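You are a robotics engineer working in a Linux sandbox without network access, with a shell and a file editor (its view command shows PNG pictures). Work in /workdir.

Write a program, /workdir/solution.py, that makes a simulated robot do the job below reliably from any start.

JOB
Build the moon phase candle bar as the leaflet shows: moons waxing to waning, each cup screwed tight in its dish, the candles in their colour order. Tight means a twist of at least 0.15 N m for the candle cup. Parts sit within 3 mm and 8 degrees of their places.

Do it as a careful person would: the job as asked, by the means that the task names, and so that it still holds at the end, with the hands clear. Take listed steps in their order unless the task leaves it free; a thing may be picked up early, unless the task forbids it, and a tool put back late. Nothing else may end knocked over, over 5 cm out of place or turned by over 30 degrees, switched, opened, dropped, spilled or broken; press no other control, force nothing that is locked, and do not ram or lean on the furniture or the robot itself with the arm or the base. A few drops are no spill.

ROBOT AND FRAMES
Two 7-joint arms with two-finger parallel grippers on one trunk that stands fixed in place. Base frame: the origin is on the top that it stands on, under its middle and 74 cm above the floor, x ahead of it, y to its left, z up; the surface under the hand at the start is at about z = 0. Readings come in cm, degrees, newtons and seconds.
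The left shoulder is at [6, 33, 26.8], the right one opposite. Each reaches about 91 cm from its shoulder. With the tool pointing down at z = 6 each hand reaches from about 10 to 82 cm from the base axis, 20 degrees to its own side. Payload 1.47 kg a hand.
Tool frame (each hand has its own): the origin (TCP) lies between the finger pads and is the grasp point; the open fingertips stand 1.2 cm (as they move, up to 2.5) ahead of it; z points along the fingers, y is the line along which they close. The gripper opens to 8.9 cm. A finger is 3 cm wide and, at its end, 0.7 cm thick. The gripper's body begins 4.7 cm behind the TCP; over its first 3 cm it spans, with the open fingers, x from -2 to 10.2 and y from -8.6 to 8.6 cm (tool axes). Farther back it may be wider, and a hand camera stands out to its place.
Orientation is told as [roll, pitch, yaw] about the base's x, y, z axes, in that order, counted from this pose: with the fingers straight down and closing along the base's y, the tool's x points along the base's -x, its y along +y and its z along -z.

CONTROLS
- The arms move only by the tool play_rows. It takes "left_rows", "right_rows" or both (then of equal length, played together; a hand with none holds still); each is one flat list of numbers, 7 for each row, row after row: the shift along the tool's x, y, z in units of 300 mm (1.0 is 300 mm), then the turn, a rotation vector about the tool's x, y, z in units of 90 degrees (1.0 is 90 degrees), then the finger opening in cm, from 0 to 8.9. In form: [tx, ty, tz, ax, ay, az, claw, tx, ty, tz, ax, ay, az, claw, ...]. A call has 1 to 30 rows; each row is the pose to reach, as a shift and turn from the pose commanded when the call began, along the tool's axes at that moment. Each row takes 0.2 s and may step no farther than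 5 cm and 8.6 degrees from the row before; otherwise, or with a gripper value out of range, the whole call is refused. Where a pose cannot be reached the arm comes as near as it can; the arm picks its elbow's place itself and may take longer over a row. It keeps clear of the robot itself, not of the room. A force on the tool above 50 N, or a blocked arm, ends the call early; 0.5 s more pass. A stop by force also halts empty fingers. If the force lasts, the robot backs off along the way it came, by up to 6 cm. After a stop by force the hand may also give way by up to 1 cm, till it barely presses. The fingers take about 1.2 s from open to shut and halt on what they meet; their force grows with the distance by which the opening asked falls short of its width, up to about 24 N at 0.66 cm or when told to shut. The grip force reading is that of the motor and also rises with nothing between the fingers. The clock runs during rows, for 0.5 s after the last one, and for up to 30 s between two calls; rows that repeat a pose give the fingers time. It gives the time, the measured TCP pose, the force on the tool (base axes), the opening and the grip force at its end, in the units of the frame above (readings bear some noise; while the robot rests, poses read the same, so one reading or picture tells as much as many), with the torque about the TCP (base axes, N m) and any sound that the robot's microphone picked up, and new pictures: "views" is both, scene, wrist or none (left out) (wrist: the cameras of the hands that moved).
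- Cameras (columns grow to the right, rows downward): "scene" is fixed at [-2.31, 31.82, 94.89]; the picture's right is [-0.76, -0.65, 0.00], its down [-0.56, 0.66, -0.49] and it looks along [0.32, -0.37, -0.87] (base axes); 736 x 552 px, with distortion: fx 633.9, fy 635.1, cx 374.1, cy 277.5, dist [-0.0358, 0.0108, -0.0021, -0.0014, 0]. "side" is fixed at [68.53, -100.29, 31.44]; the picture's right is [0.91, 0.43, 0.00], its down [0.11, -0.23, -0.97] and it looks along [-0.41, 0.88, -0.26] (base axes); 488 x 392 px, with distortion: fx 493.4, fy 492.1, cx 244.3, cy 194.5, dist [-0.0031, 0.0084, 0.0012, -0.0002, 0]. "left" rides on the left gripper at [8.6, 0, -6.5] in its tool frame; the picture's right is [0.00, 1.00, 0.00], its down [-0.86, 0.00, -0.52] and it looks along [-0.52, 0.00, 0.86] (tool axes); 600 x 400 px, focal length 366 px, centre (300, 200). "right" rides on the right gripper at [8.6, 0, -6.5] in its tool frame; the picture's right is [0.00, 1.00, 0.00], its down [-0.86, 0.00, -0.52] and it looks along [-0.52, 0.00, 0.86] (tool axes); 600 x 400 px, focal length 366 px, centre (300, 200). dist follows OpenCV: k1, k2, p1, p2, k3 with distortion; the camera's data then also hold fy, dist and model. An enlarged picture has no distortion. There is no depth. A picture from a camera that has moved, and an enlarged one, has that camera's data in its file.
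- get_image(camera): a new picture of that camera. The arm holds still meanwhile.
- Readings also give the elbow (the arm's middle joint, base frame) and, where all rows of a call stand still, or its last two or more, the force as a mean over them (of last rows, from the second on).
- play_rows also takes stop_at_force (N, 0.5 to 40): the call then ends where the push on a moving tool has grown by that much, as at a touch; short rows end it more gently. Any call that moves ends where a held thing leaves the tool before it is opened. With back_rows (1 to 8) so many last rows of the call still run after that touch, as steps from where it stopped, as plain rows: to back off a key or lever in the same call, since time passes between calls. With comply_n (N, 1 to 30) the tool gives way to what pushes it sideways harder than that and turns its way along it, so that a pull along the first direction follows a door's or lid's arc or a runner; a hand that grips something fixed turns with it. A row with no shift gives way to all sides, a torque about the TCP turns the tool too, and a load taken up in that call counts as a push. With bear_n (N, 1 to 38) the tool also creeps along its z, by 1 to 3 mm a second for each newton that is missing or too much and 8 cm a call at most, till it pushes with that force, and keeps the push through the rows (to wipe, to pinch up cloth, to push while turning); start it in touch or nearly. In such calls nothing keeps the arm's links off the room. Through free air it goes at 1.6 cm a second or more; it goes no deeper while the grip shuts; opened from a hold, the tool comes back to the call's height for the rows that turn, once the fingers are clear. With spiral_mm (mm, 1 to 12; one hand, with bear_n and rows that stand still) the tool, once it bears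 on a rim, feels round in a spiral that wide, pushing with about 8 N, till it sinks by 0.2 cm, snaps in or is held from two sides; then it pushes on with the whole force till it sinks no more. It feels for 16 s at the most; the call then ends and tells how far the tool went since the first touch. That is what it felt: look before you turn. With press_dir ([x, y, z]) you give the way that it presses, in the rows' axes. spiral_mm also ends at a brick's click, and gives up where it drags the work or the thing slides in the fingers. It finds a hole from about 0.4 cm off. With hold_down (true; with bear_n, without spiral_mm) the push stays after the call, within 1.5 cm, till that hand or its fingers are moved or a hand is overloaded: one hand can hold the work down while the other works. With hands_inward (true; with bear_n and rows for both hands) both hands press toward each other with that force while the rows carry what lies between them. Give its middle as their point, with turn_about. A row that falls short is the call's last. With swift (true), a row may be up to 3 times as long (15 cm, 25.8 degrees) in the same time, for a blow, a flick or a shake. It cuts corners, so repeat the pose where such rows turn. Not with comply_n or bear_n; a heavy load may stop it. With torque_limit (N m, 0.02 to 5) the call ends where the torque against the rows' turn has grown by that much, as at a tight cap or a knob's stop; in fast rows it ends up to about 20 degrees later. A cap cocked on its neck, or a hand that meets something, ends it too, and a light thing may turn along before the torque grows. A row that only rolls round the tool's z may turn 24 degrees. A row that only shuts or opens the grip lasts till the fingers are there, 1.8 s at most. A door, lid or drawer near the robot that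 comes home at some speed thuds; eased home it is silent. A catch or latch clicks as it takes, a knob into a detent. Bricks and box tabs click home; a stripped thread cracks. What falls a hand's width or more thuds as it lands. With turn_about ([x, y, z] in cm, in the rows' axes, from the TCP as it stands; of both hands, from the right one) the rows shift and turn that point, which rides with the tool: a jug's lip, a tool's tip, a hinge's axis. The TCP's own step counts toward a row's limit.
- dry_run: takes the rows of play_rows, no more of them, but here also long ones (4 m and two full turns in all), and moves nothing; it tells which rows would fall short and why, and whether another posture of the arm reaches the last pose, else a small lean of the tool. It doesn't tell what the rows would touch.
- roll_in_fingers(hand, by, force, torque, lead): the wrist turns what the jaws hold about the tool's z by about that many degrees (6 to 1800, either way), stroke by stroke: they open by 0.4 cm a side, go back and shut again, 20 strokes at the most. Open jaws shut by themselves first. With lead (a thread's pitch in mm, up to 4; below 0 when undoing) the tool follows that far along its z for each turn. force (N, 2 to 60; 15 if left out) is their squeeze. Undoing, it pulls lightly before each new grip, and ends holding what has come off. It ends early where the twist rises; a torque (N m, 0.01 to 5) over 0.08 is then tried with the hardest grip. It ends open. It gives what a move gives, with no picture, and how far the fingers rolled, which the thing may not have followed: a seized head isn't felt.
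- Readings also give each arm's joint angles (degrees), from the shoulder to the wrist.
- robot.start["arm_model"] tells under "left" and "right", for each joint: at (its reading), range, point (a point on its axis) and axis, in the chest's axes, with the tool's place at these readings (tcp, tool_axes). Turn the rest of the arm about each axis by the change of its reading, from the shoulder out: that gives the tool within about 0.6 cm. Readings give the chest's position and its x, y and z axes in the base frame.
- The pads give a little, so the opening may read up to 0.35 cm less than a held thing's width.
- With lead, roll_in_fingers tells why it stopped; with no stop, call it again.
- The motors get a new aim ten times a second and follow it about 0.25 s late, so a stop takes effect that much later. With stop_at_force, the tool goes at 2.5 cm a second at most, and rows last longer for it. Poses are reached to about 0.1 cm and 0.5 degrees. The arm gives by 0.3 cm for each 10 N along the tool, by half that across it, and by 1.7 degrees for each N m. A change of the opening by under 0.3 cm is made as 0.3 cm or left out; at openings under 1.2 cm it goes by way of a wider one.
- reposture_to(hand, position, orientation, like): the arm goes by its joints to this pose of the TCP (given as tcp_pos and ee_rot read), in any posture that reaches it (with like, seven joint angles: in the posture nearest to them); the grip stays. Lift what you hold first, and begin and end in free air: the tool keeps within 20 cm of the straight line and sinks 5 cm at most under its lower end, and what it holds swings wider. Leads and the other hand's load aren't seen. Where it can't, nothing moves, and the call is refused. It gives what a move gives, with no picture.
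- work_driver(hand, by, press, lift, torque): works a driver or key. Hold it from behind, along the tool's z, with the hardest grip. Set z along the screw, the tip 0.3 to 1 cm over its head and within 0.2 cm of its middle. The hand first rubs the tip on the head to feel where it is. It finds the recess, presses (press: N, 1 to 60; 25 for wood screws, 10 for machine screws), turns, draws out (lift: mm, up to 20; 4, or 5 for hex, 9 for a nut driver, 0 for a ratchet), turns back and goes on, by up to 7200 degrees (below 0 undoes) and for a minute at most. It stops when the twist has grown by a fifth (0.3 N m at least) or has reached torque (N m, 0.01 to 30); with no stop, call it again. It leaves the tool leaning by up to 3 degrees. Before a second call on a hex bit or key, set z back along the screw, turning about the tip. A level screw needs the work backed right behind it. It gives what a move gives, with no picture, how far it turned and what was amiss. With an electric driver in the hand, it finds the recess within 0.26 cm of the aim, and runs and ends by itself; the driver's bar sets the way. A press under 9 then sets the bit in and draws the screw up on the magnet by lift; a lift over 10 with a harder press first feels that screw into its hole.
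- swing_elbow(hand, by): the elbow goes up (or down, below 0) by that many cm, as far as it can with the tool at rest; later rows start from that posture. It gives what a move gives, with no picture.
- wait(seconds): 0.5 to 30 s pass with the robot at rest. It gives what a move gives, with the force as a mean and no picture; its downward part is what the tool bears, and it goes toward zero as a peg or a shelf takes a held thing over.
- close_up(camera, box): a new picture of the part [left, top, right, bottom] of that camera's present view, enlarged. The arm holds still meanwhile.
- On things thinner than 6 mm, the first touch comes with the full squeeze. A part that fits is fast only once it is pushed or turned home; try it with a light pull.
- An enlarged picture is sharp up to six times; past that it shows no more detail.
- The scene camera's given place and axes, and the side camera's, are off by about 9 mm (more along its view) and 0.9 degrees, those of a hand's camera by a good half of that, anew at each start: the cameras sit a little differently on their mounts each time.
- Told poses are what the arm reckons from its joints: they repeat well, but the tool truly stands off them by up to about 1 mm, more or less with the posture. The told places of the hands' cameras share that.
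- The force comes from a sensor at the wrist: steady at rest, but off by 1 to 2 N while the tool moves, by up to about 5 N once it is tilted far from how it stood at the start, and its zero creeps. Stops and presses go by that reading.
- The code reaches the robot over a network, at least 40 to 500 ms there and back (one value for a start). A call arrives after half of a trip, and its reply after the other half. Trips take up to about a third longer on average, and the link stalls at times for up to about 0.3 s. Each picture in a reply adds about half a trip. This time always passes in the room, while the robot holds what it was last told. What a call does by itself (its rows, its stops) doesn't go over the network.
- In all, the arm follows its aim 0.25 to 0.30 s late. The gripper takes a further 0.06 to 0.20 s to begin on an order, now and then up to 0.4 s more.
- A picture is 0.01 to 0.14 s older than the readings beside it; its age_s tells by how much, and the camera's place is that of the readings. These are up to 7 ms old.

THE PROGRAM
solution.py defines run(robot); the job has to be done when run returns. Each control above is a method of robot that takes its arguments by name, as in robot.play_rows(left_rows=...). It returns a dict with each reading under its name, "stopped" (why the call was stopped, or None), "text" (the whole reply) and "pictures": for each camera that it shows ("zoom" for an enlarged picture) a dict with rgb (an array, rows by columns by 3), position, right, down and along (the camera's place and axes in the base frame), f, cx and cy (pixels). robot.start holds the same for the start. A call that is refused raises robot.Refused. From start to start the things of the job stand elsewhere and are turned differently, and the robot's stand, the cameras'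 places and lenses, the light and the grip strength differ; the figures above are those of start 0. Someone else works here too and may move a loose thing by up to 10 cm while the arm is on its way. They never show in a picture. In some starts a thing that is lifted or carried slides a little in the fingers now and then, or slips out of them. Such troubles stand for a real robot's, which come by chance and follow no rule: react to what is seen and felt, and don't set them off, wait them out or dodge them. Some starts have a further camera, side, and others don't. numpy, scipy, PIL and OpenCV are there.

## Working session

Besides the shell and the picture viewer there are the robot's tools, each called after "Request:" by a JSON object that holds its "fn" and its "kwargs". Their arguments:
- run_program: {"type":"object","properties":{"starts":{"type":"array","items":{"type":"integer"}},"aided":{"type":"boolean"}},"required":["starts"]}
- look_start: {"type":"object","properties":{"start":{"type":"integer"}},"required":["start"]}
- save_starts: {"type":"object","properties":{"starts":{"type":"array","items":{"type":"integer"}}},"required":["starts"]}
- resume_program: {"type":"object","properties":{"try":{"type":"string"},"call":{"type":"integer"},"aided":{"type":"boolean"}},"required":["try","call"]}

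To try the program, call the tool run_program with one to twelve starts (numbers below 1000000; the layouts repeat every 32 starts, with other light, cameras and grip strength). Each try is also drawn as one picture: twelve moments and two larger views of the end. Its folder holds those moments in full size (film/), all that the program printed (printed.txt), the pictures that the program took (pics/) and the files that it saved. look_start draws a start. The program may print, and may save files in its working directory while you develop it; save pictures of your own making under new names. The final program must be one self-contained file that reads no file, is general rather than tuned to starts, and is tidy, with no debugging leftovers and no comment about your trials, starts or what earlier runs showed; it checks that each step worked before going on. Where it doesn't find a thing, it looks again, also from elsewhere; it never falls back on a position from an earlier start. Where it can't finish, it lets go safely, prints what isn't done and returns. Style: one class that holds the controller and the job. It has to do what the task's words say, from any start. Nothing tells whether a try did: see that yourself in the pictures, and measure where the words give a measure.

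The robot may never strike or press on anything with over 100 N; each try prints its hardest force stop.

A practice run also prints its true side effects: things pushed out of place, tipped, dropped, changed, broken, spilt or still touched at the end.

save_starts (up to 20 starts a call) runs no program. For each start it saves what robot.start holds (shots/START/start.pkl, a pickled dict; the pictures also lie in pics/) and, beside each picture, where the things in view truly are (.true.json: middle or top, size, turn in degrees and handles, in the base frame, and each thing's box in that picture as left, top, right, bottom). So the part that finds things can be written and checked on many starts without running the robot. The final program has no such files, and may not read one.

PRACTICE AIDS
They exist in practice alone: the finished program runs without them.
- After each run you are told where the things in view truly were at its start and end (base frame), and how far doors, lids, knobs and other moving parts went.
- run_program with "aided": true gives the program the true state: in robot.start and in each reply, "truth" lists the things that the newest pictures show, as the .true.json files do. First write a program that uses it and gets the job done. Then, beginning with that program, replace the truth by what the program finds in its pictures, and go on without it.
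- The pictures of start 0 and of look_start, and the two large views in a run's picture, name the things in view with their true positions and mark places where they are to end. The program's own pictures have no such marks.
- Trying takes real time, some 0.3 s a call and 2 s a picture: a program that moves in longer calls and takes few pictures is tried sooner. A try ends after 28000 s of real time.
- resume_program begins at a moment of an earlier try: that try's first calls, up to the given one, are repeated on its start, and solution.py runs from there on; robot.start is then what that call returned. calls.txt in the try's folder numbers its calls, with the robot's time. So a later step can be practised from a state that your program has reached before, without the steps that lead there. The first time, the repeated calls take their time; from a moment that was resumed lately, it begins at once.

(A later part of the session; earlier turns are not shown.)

View /workdir/tmp/v.png

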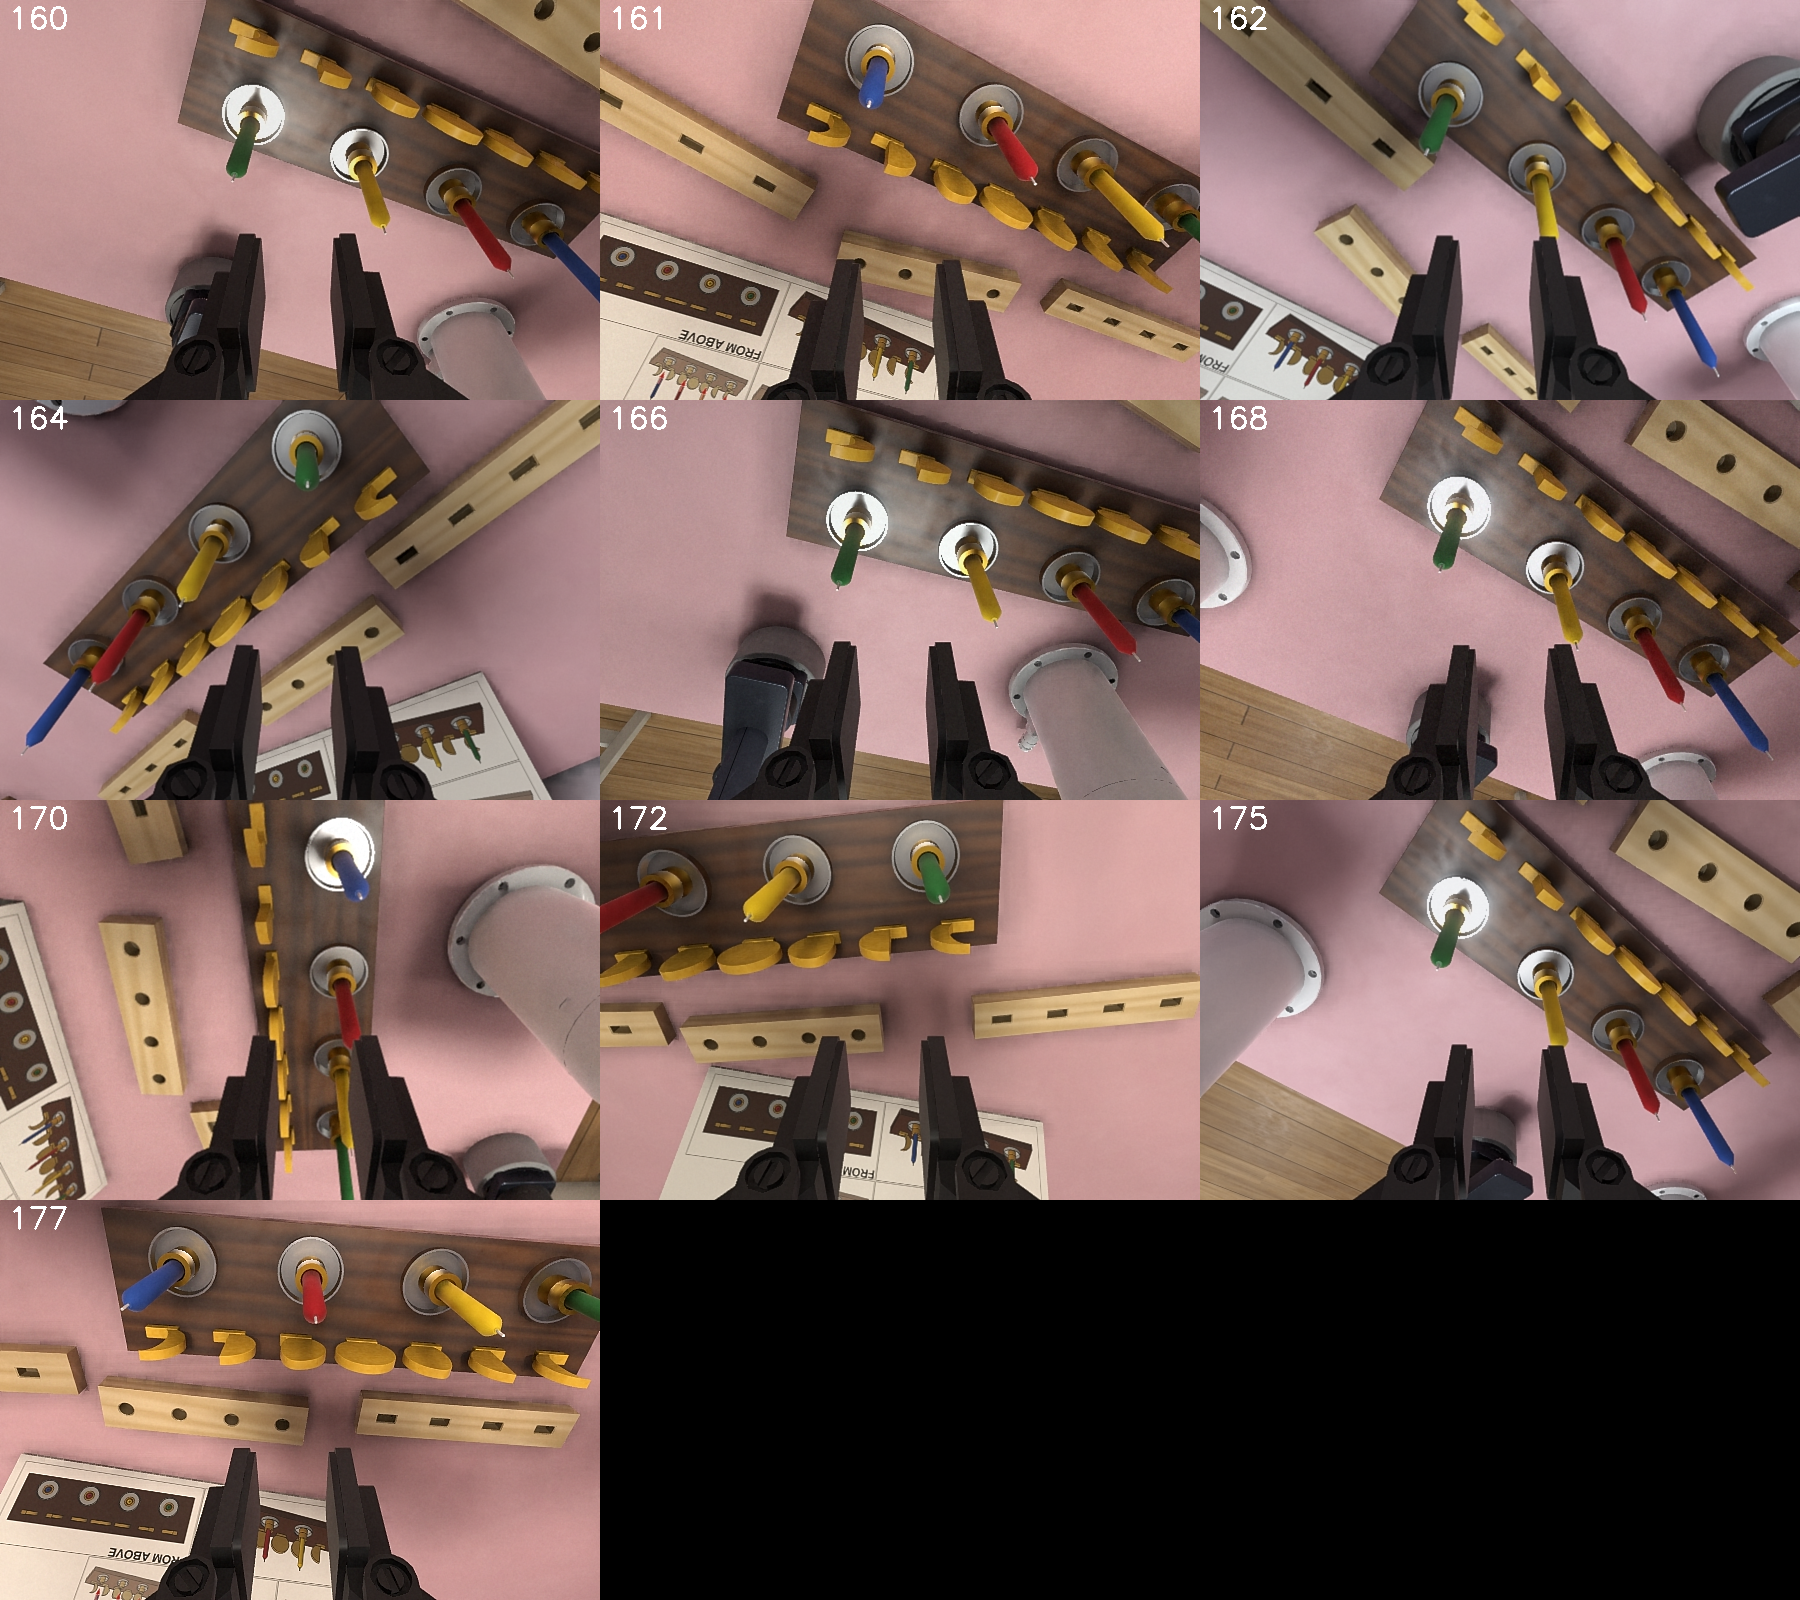

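View /workdir/tmp/w.png

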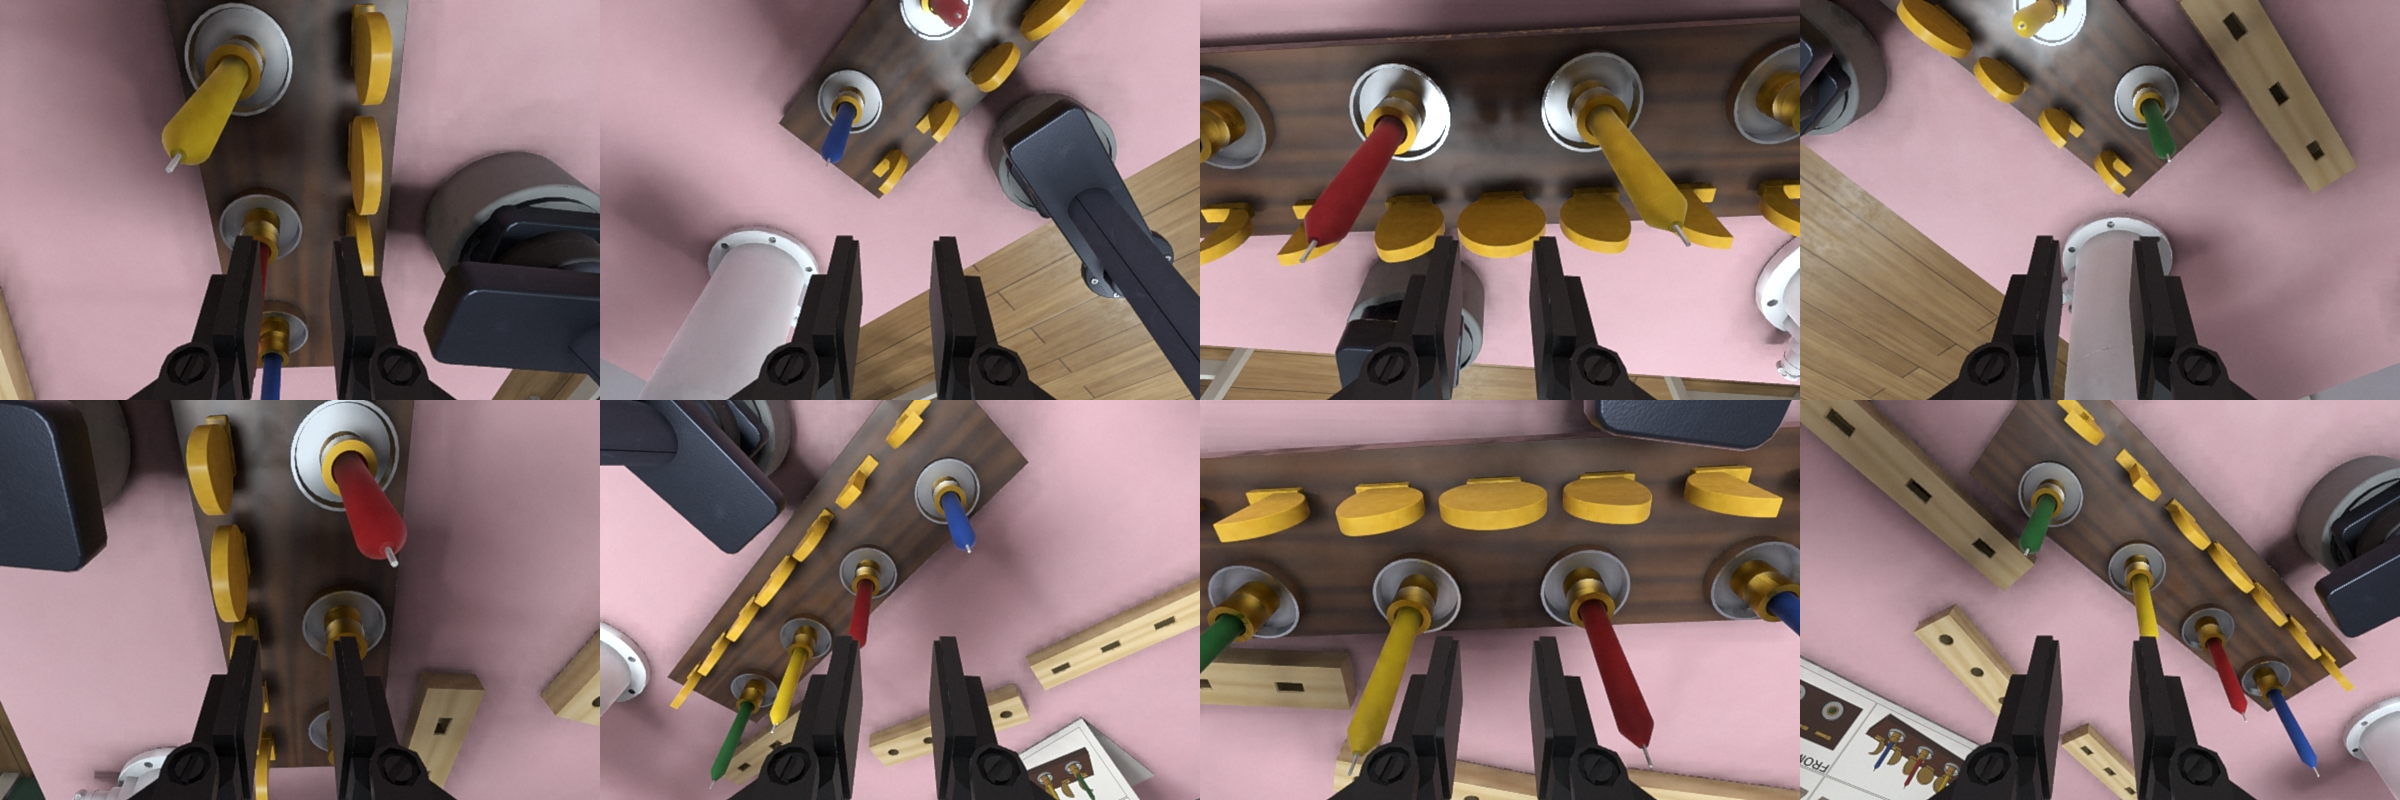

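Request:
{"fn": "run_program", "kwargs": {"starts": [197,199,201,203,205,208,210,213,215,217]}}

```text
start 197: the program ran to its end; ended at 1822 s after 750 calls; force stops 0; side effects: none; picture: runs/055_start197/film.png
truly, at the start (base frame, cm): candle bar middle [26.3, -17.4, 1.7], turned -91.0 degrees; crescent moon middle [38.5, 6.2, 4.1], turned -93.0 degrees; half moon middle [41.0, -45.2, 4.1], turned 97.0 degrees; gibbous moon middle [39.1, 17.4, 4.1], turned -93.0 degrees; full moon middle [38.9, 12.4, 4.1], turned -93.0 degrees; gibbous moon middle [40.3, -39.3, 4.1], turned -83.0 degrees; half moon middle [38.3, 1.7, 4.1], turned 87.0 degrees; crescent moon middle [39.4, -32.4, 4.1], turned -83.0 degrees; drip dish middle [10.0, -9.7, 0.6], turned -53.0 degrees; drip dish middle [16.9, 25.6, 0.6], turned 164.0 degrees; drip dish middle [8.3, -22.6, 0.6], turned 94.0 degrees; drip dish middle [16.1, -58.4, 0.6], turned 55.0 degrees; chime candle middle [43.0, -16.9, 5.6], turned -79.0 degrees; chime candle middle [42.1, -11.8, 5.6], turned -79.0 degrees; chime candle middle [44.0, -22.0, 5.6], turned -79.0 degrees; chime candle middle [41.1, -6.7, 5.6], turned -79.0 degrees
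truly, at the end (base frame, cm): candle bar middle [26.2, -17.4, 1.7], turned -90.0 degrees; crescent moon middle [29.9, -0.5, 4.3], turned -90.0 degrees; half moon middle [29.8, -28.4, 4.3], turned 90.0 degrees; gibbous moon middle [29.8, -12.1, 4.3], turned -90.0 degrees; full moon middle [29.8, -17.4, 4.3], turned -90.0 degrees; gibbous moon middle [29.8, -22.6, 4.3], turned 90.0 degrees; half moon middle [29.9, -6.3, 4.3], turned -90.0 degrees; crescent moon middle [29.9, -34.2, 4.3], turned 90.0 degrees; drip dish middle [23.9, -12.4, 2.7], turned 0.0 degrees; drip dish middle [23.8, -2.4, 2.7], turned 15.0 degrees; drip dish middle [23.8, -22.3, 2.7], turned 153.0 degrees; drip dish middle [23.9, -32.4, 2.7], turned 134.0 degrees; chime candle middle [23.8, -2.4, 8.9], turned -108.0 degrees; chime candle middle [23.9, -12.4, 8.9], turned -123.0 degrees; chime candle middle [23.8, -22.4, 8.9], turned -32.0 degrees; chime candle middle [23.9, -32.4, 8.9], turned -18.0 degrees
cup 4: the cup is not in the hand
The candle bar is built.

start 199: the program ran to its end; ended at 2894 s after 1440 calls; force stops 0; side effects: none; picture: runs/055_start199/film.png
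truly, at the start (base frame, cm): candle bar middle [27.8, -12.4, 1.7], turned -92.0 degrees; crescent moon middle [40.4, 8.9, 4.1], turned -84.0 degrees; half moon middle [38.5, -46.5, 4.1], turned 90.0 degrees; gibbous moon middle [39.3, 20.0, 4.1], turned -84.0 degrees; full moon middle [39.8, 15.0, 4.1], turned -84.0 degrees; gibbous moon middle [38.5, -40.6, 4.1], turned -90.0 degrees; half moon middle [40.9, 4.4, 4.1], turned 96.0 degrees; crescent moon middle [38.5, -33.6, 4.1], turned -90.0 degrees; drip dish middle [28.3, 21.5, 0.6], turned 59.0 degrees; drip dish middle [19.7, 24.8, 0.6], turned -76.0 degrees; drip dish middle [45.8, -32.0, 0.6], turned -69.0 degrees; chime candle middle [43.4, -15.8, 5.6], turned -84.0 degrees; chime candle middle [42.8, -10.6, 5.6], turned -84.0 degrees; chime candle middle [44.0, -21.0, 5.6], turned -84.0 degrees; chime candle middle [42.3, -5.4, 5.6], turned -84.0 degrees; candle cup middle [2.1, 13.3, 1.2], turned -38.0 degrees
truly, at the end (base frame, cm): candle bar middle [27.3, -12.5, 1.7], turned -94.0 degrees; crescent moon middle [31.9, 4.1, 4.3], turned -94.0 degrees; half moon middle [30.2, -23.7, 4.3], turned 86.0 degrees; gibbous moon middle [31.2, -7.5, 4.3], turned -94.0 degrees; full moon middle [30.9, -12.7, 4.3], turned -94.0 degrees; gibbous moon middle [30.6, -17.9, 4.3], turned 86.0 degrees; half moon middle [31.6, -1.7, 4.3], turned -94.0 degrees; crescent moon middle [29.8, -29.5, 4.3], turned 86.0 degrees; drip dish middle [26.2, -7.4, 3.7], turned -16.0 degrees; drip dish middle [25.8, 2.7, 2.7], turned 131.0 degrees; drip dish middle [24.5, -17.3, 2.7], turned -146.0 degrees; drip dish middle [24.0, -27.3, 2.7], turned 114.0 degrees; chime candle middle [25.8, 2.6, 8.9], turned -117.0 degrees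; chime candle middle [42.8, -10.6, 5.6], turned -84.0 degrees; chime candle middle [24.6, -17.3, 8.9], turned -59.0 degrees; chime candle middle [24.0, -27.3, 8.9], turned -151.0 degrees
dish 2: the arm was stopped on its way
dish 2: the dish is not seen in its place
dish 2: no way was found to bring the dish to its place
dish 2: no way was found to bring the dish to its place
dish 2: the dish does not go into its place
dish 3: the dish is not in the hand
dish 3: the dish is not in the hand
cup 1: the cup is not where it was
dish 2: the dish is not seen in its place
dish 2: no way was found to bring the dish to its place
dish 2: the dish is not where it was
dish 2: the dish is not where it was
Not done: dish 2, cup 2, candle 2

start 201: the program ran to its end; ended at 1421 s after 721 calls; force stops 0; side effects: none; picture: runs/055_start201/film.png
truly, at the start (base frame, cm): candle bar middle [27.1, -5.9, 1.7], turned -90.0 degrees; crescent moon middle [40.0, 14.6, 4.1], turned -78.0 degrees; half moon middle [38.5, -36.5, 4.1], turned 90.0 degrees; gibbous moon middle [37.7, 25.6, 4.1], turned -78.0 degrees; full moon middle [38.8, 20.6, 4.1], turned -78.0 degrees; gibbous moon middle [38.5, -30.6, 4.1], turned -90.0 degrees; half moon middle [40.9, 10.2, 4.1], turned 102.0 degrees; crescent moon middle [38.5, -23.6, 4.1], turned -90.0 degrees; drip dish middle [18.1, 29.8, 0.6], turned 22.0 degrees; drip dish middle [14.7, 8.8, 0.6], turned 99.0 degrees; drip dish middle [46.4, -26.1, 0.6], turned 95.0 degrees; drip dish middle [6.8, -21.4, 0.6], turned -99.0 degrees; chime candle middle [42.2, -8.7, 5.6], turned -90.0 degrees; chime candle middle [42.2, -3.5, 5.6], turned -90.0 degrees; chime candle middle [42.2, -13.9, 5.6], turned -90.0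 degrees; chime candle middle [42.1, 1.7, 5.6], turned -90.0 degrees
truly, at the end (base frame, cm): candle bar middle [27.1, -5.9, 1.7], turned -90.0 degrees; crescent moon middle [30.6, 11.0, 4.3], turned -90.0 degrees; half moon middle [30.7, -16.9, 4.3], turned 90.0 degrees; gibbous moon middle [30.6, -0.6, 4.3], turned -90.0 degrees; full moon middle [30.7, -5.9, 4.3], turned -90.0 degrees; gibbous moon middle [30.7, -11.1, 4.3], turned 91.0 degrees; half moon middle [30.6, 5.2, 4.3], turned -90.0 degrees; crescent moon middle [30.8, -22.7, 4.3], turned 90.0 degrees; drip dish middle [24.5, 9.1, 2.7], turned -142.0 degrees; drip dish middle [24.7, -0.9, 2.7], turned 115.0 degrees; drip dish middle [24.8, -20.9, 2.7], turned -115.0 degrees; drip dish middle [24.7, -10.8, 2.7], turned 59.0 degrees; chime candle middle [24.5, 9.1, 8.9], turned -104.0 degrees; chime candle middle [24.7, -0.9, 8.9], turned -104.0 degrees; chime candle middle [24.7, -10.9, 8.9], turned -74.0 degrees; chime candle middle [24.8, -20.9, 8.9], turned -104.0 degrees
dish 3: the dish is not in the hand
The candle bar is built.

start 203: the program ran to its end; ended at 1763 s after 845 calls; force stops 0; side effects: none; picture: runs/055_start203/film.png
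truly, at the start (base frame, cm): candle bar middle [18.5, -0.2, 1.7], turned -71.0 degrees; crescent moon middle [38.4, 17.9, 4.1], turned -94.0 degrees; half moon middle [38.4, -38.1, 4.1], turned 94.0 degrees; gibbous moon middle [39.2, 29.1, 4.1], turned -94.0 degrees; full moon middle [38.8, 24.0, 4.1], turned -94.0 degrees; gibbous moon middle [38.0, -32.2, 4.1], turned -86.0 degrees; half moon middle [38.0, 13.4, 4.1], turned 86.0 degrees; crescent moon middle [37.5, -25.2, 4.1], turned -86.0 degrees; drip dish middle [20.4, 39.1, 0.6], turned 15.0 degrees; drip dish middle [51.0, 28.1, 0.6], turned -135.0 degrees; drip dish middle [22.6, -32.5, 0.6], turned -33.0 degrees; drip dish middle [22.1, -47.8, 0.6], turned -94.0 degrees; chime candle middle [36.2, -7.7, 5.6], turned -100.0 degrees; chime candle middle [37.1, -2.6, 5.6], turned -100.0 degrees; chime candle middle [35.3, -12.8, 5.6], turned -100.0 degrees; chime candle middle [38.0, 2.6, 5.6], turned -100.0 degrees
truly, at the end (base frame, cm): candle bar middle [18.5, -0.2, 1.7], turned -71.0 degrees; crescent moon middle [16.4, 16.8, 4.3], turned -71.0 degrees; half moon middle [25.5, -9.5, 4.3], turned 109.0 degrees; gibbous moon middle [20.1, 5.9, 4.3], turned -71.0 degrees; full moon middle [21.9, 0.9, 4.3], turned -71.0 degrees; gibbous moon middle [23.6, -4.0, 4.3], turned 109.0 degrees; half moon middle [18.3, 11.4, 4.3], turned -71.0 degrees; crescent moon middle [27.4, -15.0, 4.3], turned 109.0 degrees; drip dish middle [11.3, 13.2, 2.7], turned -118.0 degrees; drip dish middle [14.6, 3.7, 2.7], turned -131.0 degrees; drip dish middle [17.8, -5.8, 2.7], turned 168.0 degrees; drip dish middle [21.1, -15.2, 2.7], turned -44.0 degrees; chime candle middle [11.3, 13.1, 8.9], turned -126.0 degrees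; chime candle middle [14.6, 3.7, 8.9], turned -96.0 degrees; chime candle middle [17.8, -5.8, 8.9], turned -67.0 degrees; chime candle middle [21.1, -15.2, 8.9], turned -96.0 degrees
moon 4: the moon is not in the hand
The candle bar is built.

start 205: the program ran to its end; ended at 3226 s after 1829 calls; force stops 0; side effects: none; picture: runs/055_start205/film.png
truly, at the start (base frame, cm): candle bar middle [23.3, -30.9, 1.7], turned -89.0 degrees; crescent moon middle [35.0, -9.3, 4.1], turned -92.0 degrees; half moon middle [34.0, -61.6, 4.1], turned 90.0 degrees; gibbous moon middle [35.4, 1.9, 4.1], turned -92.0 degrees; full moon middle [35.2, -3.1, 4.1], turned -92.0 degrees; gibbous moon middle [33.9, -55.7, 4.1], turned -90.0 degrees; half moon middle [34.9, -13.8, 4.1], turned 88.0 degrees; crescent moon middle [33.9, -48.7, 4.1], turned -90.0 degrees; drip dish middle [49.5, -7.0, 0.6], turned -159.0 degrees; drip dish middle [0.2, -19.6, 0.6], turned -144.0 degrees; drip dish middle [8.3, -70.5, 0.6], turned 134.0 degrees; drip dish middle [42.4, -61.4, 0.6], turned 110.0 degrees; chime candle middle [36.7, -32.2, 5.6], turned -96.0 degrees; chime candle middle [37.2, -27.1, 5.6], turned -96.0 degrees; chime candle middle [36.2, -37.4, 5.6], turned -96.0 degrees; chime candle middle [37.7, -21.9, 5.6], turned -96.0 degrees
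truly, at the end (base frame, cm): candle bar middle [23.3, -30.6, 1.7], turned -89.0 degrees; crescent moon middle [26.5, -13.7, 4.3], turned -89.0 degrees; half moon middle [27.2, -41.6, 4.3], turned 91.0 degrees; gibbous moon middle [26.8, -25.3, 4.3], turned -89.0 degrees; full moon middle [26.9, -30.6, 4.3], turned -89.0 degrees; gibbous moon middle [27.0, -35.8, 4.3], turned 91.0 degrees; half moon middle [26.7, -19.5, 4.3], turned -89.0 degrees; crescent moon middle [27.3, -47.4, 4.3], turned 91.0 degrees; drip dish middle [20.6, -15.7, 2.7], turned -127.0 degrees; drip dish middle [20.8, -25.7, 2.7], turned 33.0 degrees; drip dish middle [21.3, -45.7, 2.7], turned -134.0 degrees; drip dish middle [21.0, -35.7, 2.7], turned 126.0 degrees; chime candle middle [20.6, -15.7, 8.9], turned -124.0 degrees; chime candle middle [20.8, -25.7, 8.9], turned 10.0 degrees; chime candle middle [21.1, -35.7, 8.9], turned -94.0 degrees; chime candle middle [21.3, -45.7, 8.9], turned 27.0 degrees
dish 2: the dish is not in the hand
cup 2: the cup is not in the hand
candle 2: the candle is not seen in its place
candle 2: no candle for this place is in sight
candle 2: no candle for this place is in sight
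candle 2: no candle for this place is in sight
candle 2: no candle for this place is in sight
candle 2: no candle for this place is in sight
candle 2: no candle for this place is in sight
candle 2: no candle for this place is in sight
candle 2: no candle for this place is in sight
candle 2: no candle for this place is in sight
Not done: candle 2

start 208: the program ran to its end; ended at 1581 s after 693 calls; force stops 0; side effects: none; picture: runs/055_start208/film.png
truly, at the start (base frame, cm): candle bar middle [23.7, 13.4, 1.7], turned -91.0 degrees; crescent moon middle [40.5, 39.2, 4.1], turned -108.0 degrees; half moon middle [40.3, -13.9, 4.1], turned 88.0 degrees; gibbous moon middle [43.9, 49.9, 4.1], turned -108.0 degrees; full moon middle [42.4, 45.1, 4.1], turned -108.0 degrees; gibbous moon middle [40.4, -8.0, 4.1], turned -92.0 degrees; half moon middle [39.2, 34.9, 4.1], turned 72.0 degrees; crescent moon middle [40.7, -1.0, 4.1], turned -92.0 degrees; drip dish middle [39.9, 58.9, 0.6], turned 7.0 degrees; drip dish middle [2.4, 42.6, 0.6], turned 108.0 degrees; drip dish middle [21.9, -15.3, 0.6], turned 145.0 degrees; drip dish middle [4.4, -10.3, 0.6], turned 7.0 degrees; chime candle middle [38.2, 13.8, 5.6], turned -82.0 degrees; chime candle middle [37.4, 18.9, 5.6], turned -82.0 degrees; chime candle middle [38.9, 8.7, 5.6], turned -82.0 degrees; chime candle middle [36.7, 24.1, 5.6], turned -82.0 degrees
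truly, at the end (base frame, cm): candle bar middle [23.6, 13.4, 1.7], turned -91.0 degrees; crescent moon middle [27.5, 30.2, 4.3], turned -91.0 degrees; half moon middle [27.0, 2.3, 4.3], turned 89.0 degrees; gibbous moon middle [27.3, 18.6, 4.3], turned -91.0 degrees; full moon middle [27.2, 13.4, 4.3], turned 89.0 degrees; gibbous moon middle [27.1, 8.1, 4.3], turned 89.0 degrees; half moon middle [27.4, 24.4, 4.3], turned -92.0 degrees; crescent moon middle [26.9, -3.5, 4.3], turned 89.0 degrees; drip dish middle [21.5, 28.5, 2.7], turned 14.0 degrees; drip dish middle [21.2, 18.4, 2.7], turned -133.0 degrees; drip dish middle [20.9, -1.6, 2.7], turned -155.0 degrees; drip dish middle [21.1, 8.4, 2.7], turned -143.0 degrees; chime candle middle [21.4, 28.5, 8.9], turned -24.0 degrees; chime candle middle [21.2, 18.5, 8.9], turned -98.0 degrees; chime candle middle [21.1, 8.5, 8.9], turned -53.0 degrees; chime candle middle [20.9, -1.6, 8.9], turned -83.0 degrees
The candle bar is built.

start 210: the program ran to its end; ended at 1395 s after 675 calls; force stops 0; side effects: none; picture: runs/055_start210/film.png
truly, at the start (base frame, cm): candle bar middle [27.1, 11.6, 1.7], turned -91.0 degrees; crescent moon middle [38.5, 36.6, 4.1], turned -90.0 degrees; half moon middle [48.7, -5.2, 4.1], turned 98.0 degrees; gibbous moon middle [38.5, 47.8, 4.1], turned -90.0 degrees; full moon middle [38.5, 42.8, 4.1], turned -90.0 degrees; gibbous moon middle [47.9, 0.6, 4.1], turned -82.0 degrees; half moon middle [38.5, 32.2, 4.1], turned 90.0 degrees; crescent moon middle [46.8, 7.5, 4.1], turned -82.0 degrees; drip dish middle [19.7, 51.6, 0.6], turned 44.0 degrees; drip dish middle [46.1, 25.8, 0.6], turned -15.0 degrees; drip dish middle [41.7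, -16.8, 0.6], turned -175.0 degrees; drip dish middle [10.3, 4.3, 0.6], turned -128.0 degrees; chime candle middle [38.0, 10.5, 5.6], turned -86.0 degrees; chime candle middle [37.7, 15.7, 5.6], turned -86.0 degrees; chime candle middle [38.4, 5.3, 5.6], turned -86.0 degrees; chime candle middle [37.3, 20.9, 5.6], turned -86.0 degrees
truly, at the end (base frame, cm): candle bar middle [27.0, 11.6, 1.7], turned -90.0 degrees; crescent moon middle [30.7, 28.4, 4.3], turned -90.0 degrees; half moon middle [30.5, 0.5, 4.3], turned 89.0 degrees; gibbous moon middle [30.6, 16.8, 4.3], turned -90.0 degrees; full moon middle [30.5, 11.6, 4.3], turned 90.0 degrees; gibbous moon middle [30.5, 6.3, 4.3], turned 90.0 degrees; half moon middle [30.7, 22.6, 4.3], turned -90.0 degrees; crescent moon middle [30.4, -5.3, 4.3], turned 90.0 degrees; drip dish middle [24.7, 26.6, 2.7], turned -16.0 degrees; drip dish middle [24.6, 16.5, 2.7], turned -136.0 degrees; drip dish middle [24.5, -3.4, 2.7], turned -130.0 degrees; drip dish middle [24.5, 6.6, 2.7], turned 36.0 degrees; chime candle middle [24.7, 26.6, 8.9], turned -72.0 degrees; chime candle middle [24.6, 16.6, 8.9], turned -101.0 degrees; chime candle middle [24.5, 6.6, 8.9], turned -72.0 degrees; chime candle middle [24.4, -3.4, 8.9], turned -86.0 degrees
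The candle bar is built.

start 213: the program ran to its end; ended at 2307 s after 1169 calls; force stops 0; side effects: none; picture: runs/055_start213/film.png
truly, at the start (base frame, cm): candle bar middle [26.7, -15.2, 1.7], turned -91.0 degrees; crescent moon middle [37.9, 7.7, 4.1], turned -92.0 degrees; half moon middle [37.8, -47.2, 4.1], turned 85.0 degrees; gibbous moon middle [38.4, 18.9, 4.1], turned -92.0 degrees; full moon middle [38.2, 13.8, 4.1], turned -92.0 degrees; gibbous moon middle [38.4, -41.4, 4.1], turned -95.0 degrees; half moon middle [37.7, 3.2, 4.1], turned 88.0 degrees; crescent moon middle [39.0, -34.4, 4.1], turned -95.0 degrees; drip dish middle [18.4, 28.4, 0.6], turned -67.0 degrees; drip dish middle [51.5, 5.4, 0.6], turned -143.0 degrees; drip dish middle [19.0, -49.3, 0.6], turned 159.0 degrees; drip dish middle [50.9, -55.8, 0.6], turned 26.0 degrees; chime candle middle [40.5, -17.7, 5.6], turned -112.0 degrees; chime candle middle [42.5, -12.9, 5.6], turned -112.0 degrees; chime candle middle [38.5, -22.5, 5.6], turned -112.0 degrees; chime candle middle [44.4, -8.0, 5.6], turned -112.0 degrees
truly, at the end (base frame, cm): candle bar middle [26.5, -15.0, 1.7], turned -91.0 degrees; crescent moon middle [30.4, 1.8, 4.3], turned -91.0 degrees; half moon middle [29.9, -26.1, 4.3], turned 89.0 degrees; gibbous moon middle [30.2, -9.8, 4.3], turned -91.0 degrees; full moon middle [30.1, -15.1, 4.3], turned -91.0 degrees; gibbous moon middle [30.0, -20.3, 4.3], turned 89.0 degrees; half moon middle [30.3, -4.0, 4.3], turned -91.0 degrees; crescent moon middle [29.8, -31.9, 4.3], turned 89.0 degrees; drip dish middle [24.4, 0.0, 2.7], turned 135.0 degrees; drip dish middle [24.2, -10.0, 2.7], turned -175.0 degrees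; drip dish middle [24.0, -19.9, 2.7], turned -142.0 degrees; drip dish middle [23.9, -30.0, 2.7], turned 71.0 degrees; chime candle middle [24.4, 0.0, 8.9], turned -69.0 degrees; chime candle middle [24.2, -10.0, 8.9], turned -69.0 degrees; chime candle middle [24.0, -19.9, 8.9], turned -127.0 degrees; chime candle middle [23.9, -30.0, 8.9], turned -144.0 degrees
cup 2: the cup is not in the hand
cup 4: the cup is not in the hand
cup 4: no way was found to bring the cup to its place
cup 4: no way was found to bring the cup to its place
cup 4: no way was found to bring the cup to its place
cup 4: no way was found to bring the cup to its place
cup 4: no way was found to bring the cup to its place
cup 4: no way was found to bring the cup to its place
The candle bar is built.

start 215: the program ran to its end; ended at 2385 s after 1479 calls; force stops 0; side effects: none; picture: runs/055_start215/film.png
truly, at the start (base frame, cm): candle bar middle [27.2, 0.0, 1.7], turned -93.0 degrees; crescent moon middle [38.3, 16.9, 4.1], turned -89.0 degrees; half moon middle [33.5, -42.2, 4.1], turned 114.0 degrees; gibbous moon middle [38.2, 28.1, 4.1], turned -89.0 degrees; full moon middle [38.2, 23.1, 4.1], turned -89.0 degrees; gibbous moon middle [31.1, -36.8, 4.1], turned -66.0 degrees; half moon middle [38.4, 12.4, 4.1], turned 91.0 degrees; crescent moon middle [28.3, -30.4, 4.1], turned -66.0 degrees; drip dish middle [31.0, 28.5, 0.6], turned 104.0 degrees; drip dish middle [9.7, 7.2, 0.6], turned 94.0 degrees; drip dish middle [10.2, -48.0, 0.6], turned -151.0 degrees; drip dish middle [48.3, -33.0, 0.6], turned 109.0 degrees; chime candle middle [40.9, -9.6, 5.6], turned -90.0 degrees; chime candle middle [40.9, -4.4, 5.6], turned -90.0 degrees;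 chime candle middle [40.9, -14.8, 5.6], turned -90.0 degrees; chime candle middle [41.0, 0.8, 5.6], turned -90.0 degrees
truly, at the end (base frame, cm): candle bar middle [27.0, 0.1, 1.7], turned -93.0 degrees; crescent moon middle [31.4, 16.8, 4.3], turned -92.0 degrees; half moon middle [30.1, -11.1, 4.3], turned 87.0 degrees; gibbous moon middle [30.8, 5.2, 4.3], turned -92.0 degrees; full moon middle [30.6, -0.1, 4.3], turned -93.0 degrees; gibbous moon middle [30.4, -5.3, 4.3], turned 88.0 degrees; half moon middle [31.1, 11.0, 4.3], turned -92.0 degrees; crescent moon middle [29.9, -16.9, 4.3], turned 88.0 degrees; drip dish middle [31.0, 28.5, 0.6], turned 104.0 degrees; drip dish middle [23.9, -14.7, 2.7], turned -151.0 degrees; drip dish middle [24.8, 5.2, 2.7], turned 41.0 degrees; drip dish middle [25.3, 15.2, 2.7], turned 117.0 degrees; chime candle middle [25.2, 15.2, 8.9], turned -93.0 degrees; chime candle middle [24.8, 5.2, 8.9], turned -123.0 degrees; chime candle middle [40.9, -14.8, 5.6], turned -90.0 degrees; chime candle middle [23.9, -14.8, 8.9], turned -93.0 degrees
dish 1: the dish is not where it was
dish 3: no dish for this place is in sight
dish 3: no dish for this place is in sight
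dish 3: no dish for this place is in sight
dish 3: no dish for this place is in sight
dish 3: no dish for this place is in sight
dish 4: no dish for this place is in sight
dish 3: no dish for this place is in sight
dish 3: no dish for this place is in sight
dish 3: no dish for this place is in sight
dish 3: no dish for this place is in sight
dish 3: no dish for this place is in sight
Not done: dish 3, cup 3, candle 3

start 217: the program ran to its end; ended at 1716 s after 805 calls; force stops 0; side effects: none; picture: runs/055_start217/film.png
truly, at the start (base frame, cm): candle bar middle [28.9, -20.8, 1.7], turned -90.0 degrees; crescent moon middle [38.5, 1.6, 4.1], turned -90.0 degrees; half moon middle [38.5, -51.5, 4.1], turned 90.0 degrees; gibbous moon middle [38.5, 12.8, 4.1], turned -90.0 degrees; full moon middle [38.5, 7.8, 4.1], turned -90.0 degrees; gibbous moon middle [38.5, -45.6, 4.1], turned -90.0 degrees; half moon middle [38.5, -2.9, 4.1], turned 90.0 degrees; crescent moon middle [38.5, -38.6, 4.1], turned -90.0 degrees; drip dish middle [18.6, 6.0, 0.6], turned 128.0 degrees; drip dish middle [28.5, 27.3, 0.6], turned -9.0 degrees; drip dish middle [11.4, -44.2, 0.6], turned -27.0 degrees; drip dish middle [23.0, -47.5, 0.6], turned 106.0 degrees; chime candle middle [42.3, -23.7, 5.6], turned -103.0 degrees; chime candle middle [43.5, -18.7, 5.6], turned -103.0 degrees; chime candle middle [41.2, -28.8, 5.6], turned -103.0 degrees; chime candle middle [44.7, -13.6, 5.6], turned -103.0 degrees
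truly, at the end (base frame, cm): candle bar middle [29.0, -21.0, 1.7], turned -90.0 degrees; crescent moon middle [32.4, -4.1, 4.3], turned -90.0 degrees; half moon middle [32.7, -32.0, 4.3], turned 90.0 degrees; gibbous moon middle [32.5, -15.7, 4.3], turned -90.0 degrees; full moon middle [32.6, -20.9, 4.3], turned -90.0 degrees; gibbous moon middle [32.6, -26.2, 4.3], turned 91.0 degrees; half moon middle [32.5, -9.9, 4.3], turned -90.0 degrees; crescent moon middle [32.7, -37.8, 4.3], turned 91.0 degrees; drip dish middle [26.6, -16.0, 2.7], turned 99.0 degrees; drip dish middle [26.4, -6.0, 2.7], turned -83.0 degrees; drip dish middle [26.7, -25.9, 2.7], turned 32.0 degrees; drip dish middle [26.7, -35.9, 2.7], turned -164.0 degrees; chime candle middle [26.4, -6.0, 8.9], turned -132.0 degrees; chime candle middle [26.5, -16.0, 8.9], turned -132.0 degrees; chime candle middle [26.6, -26.0, 8.9], turned -88.0 degrees; chime candle middle [26.7, -36.0, 8.9], turned -147.0 degrees
dish 2: the hand met something on its way to the dish
The candle bar is built.
```

```bash
cd /workdir && ls -l solution.py && python3 -m py_compile solution.py && echo compiles && wc -l solution.py
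```

```text
-rw-r--r-- 1 agent agent 81455 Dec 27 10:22 solution.py
compiles
1548 solution.py
```

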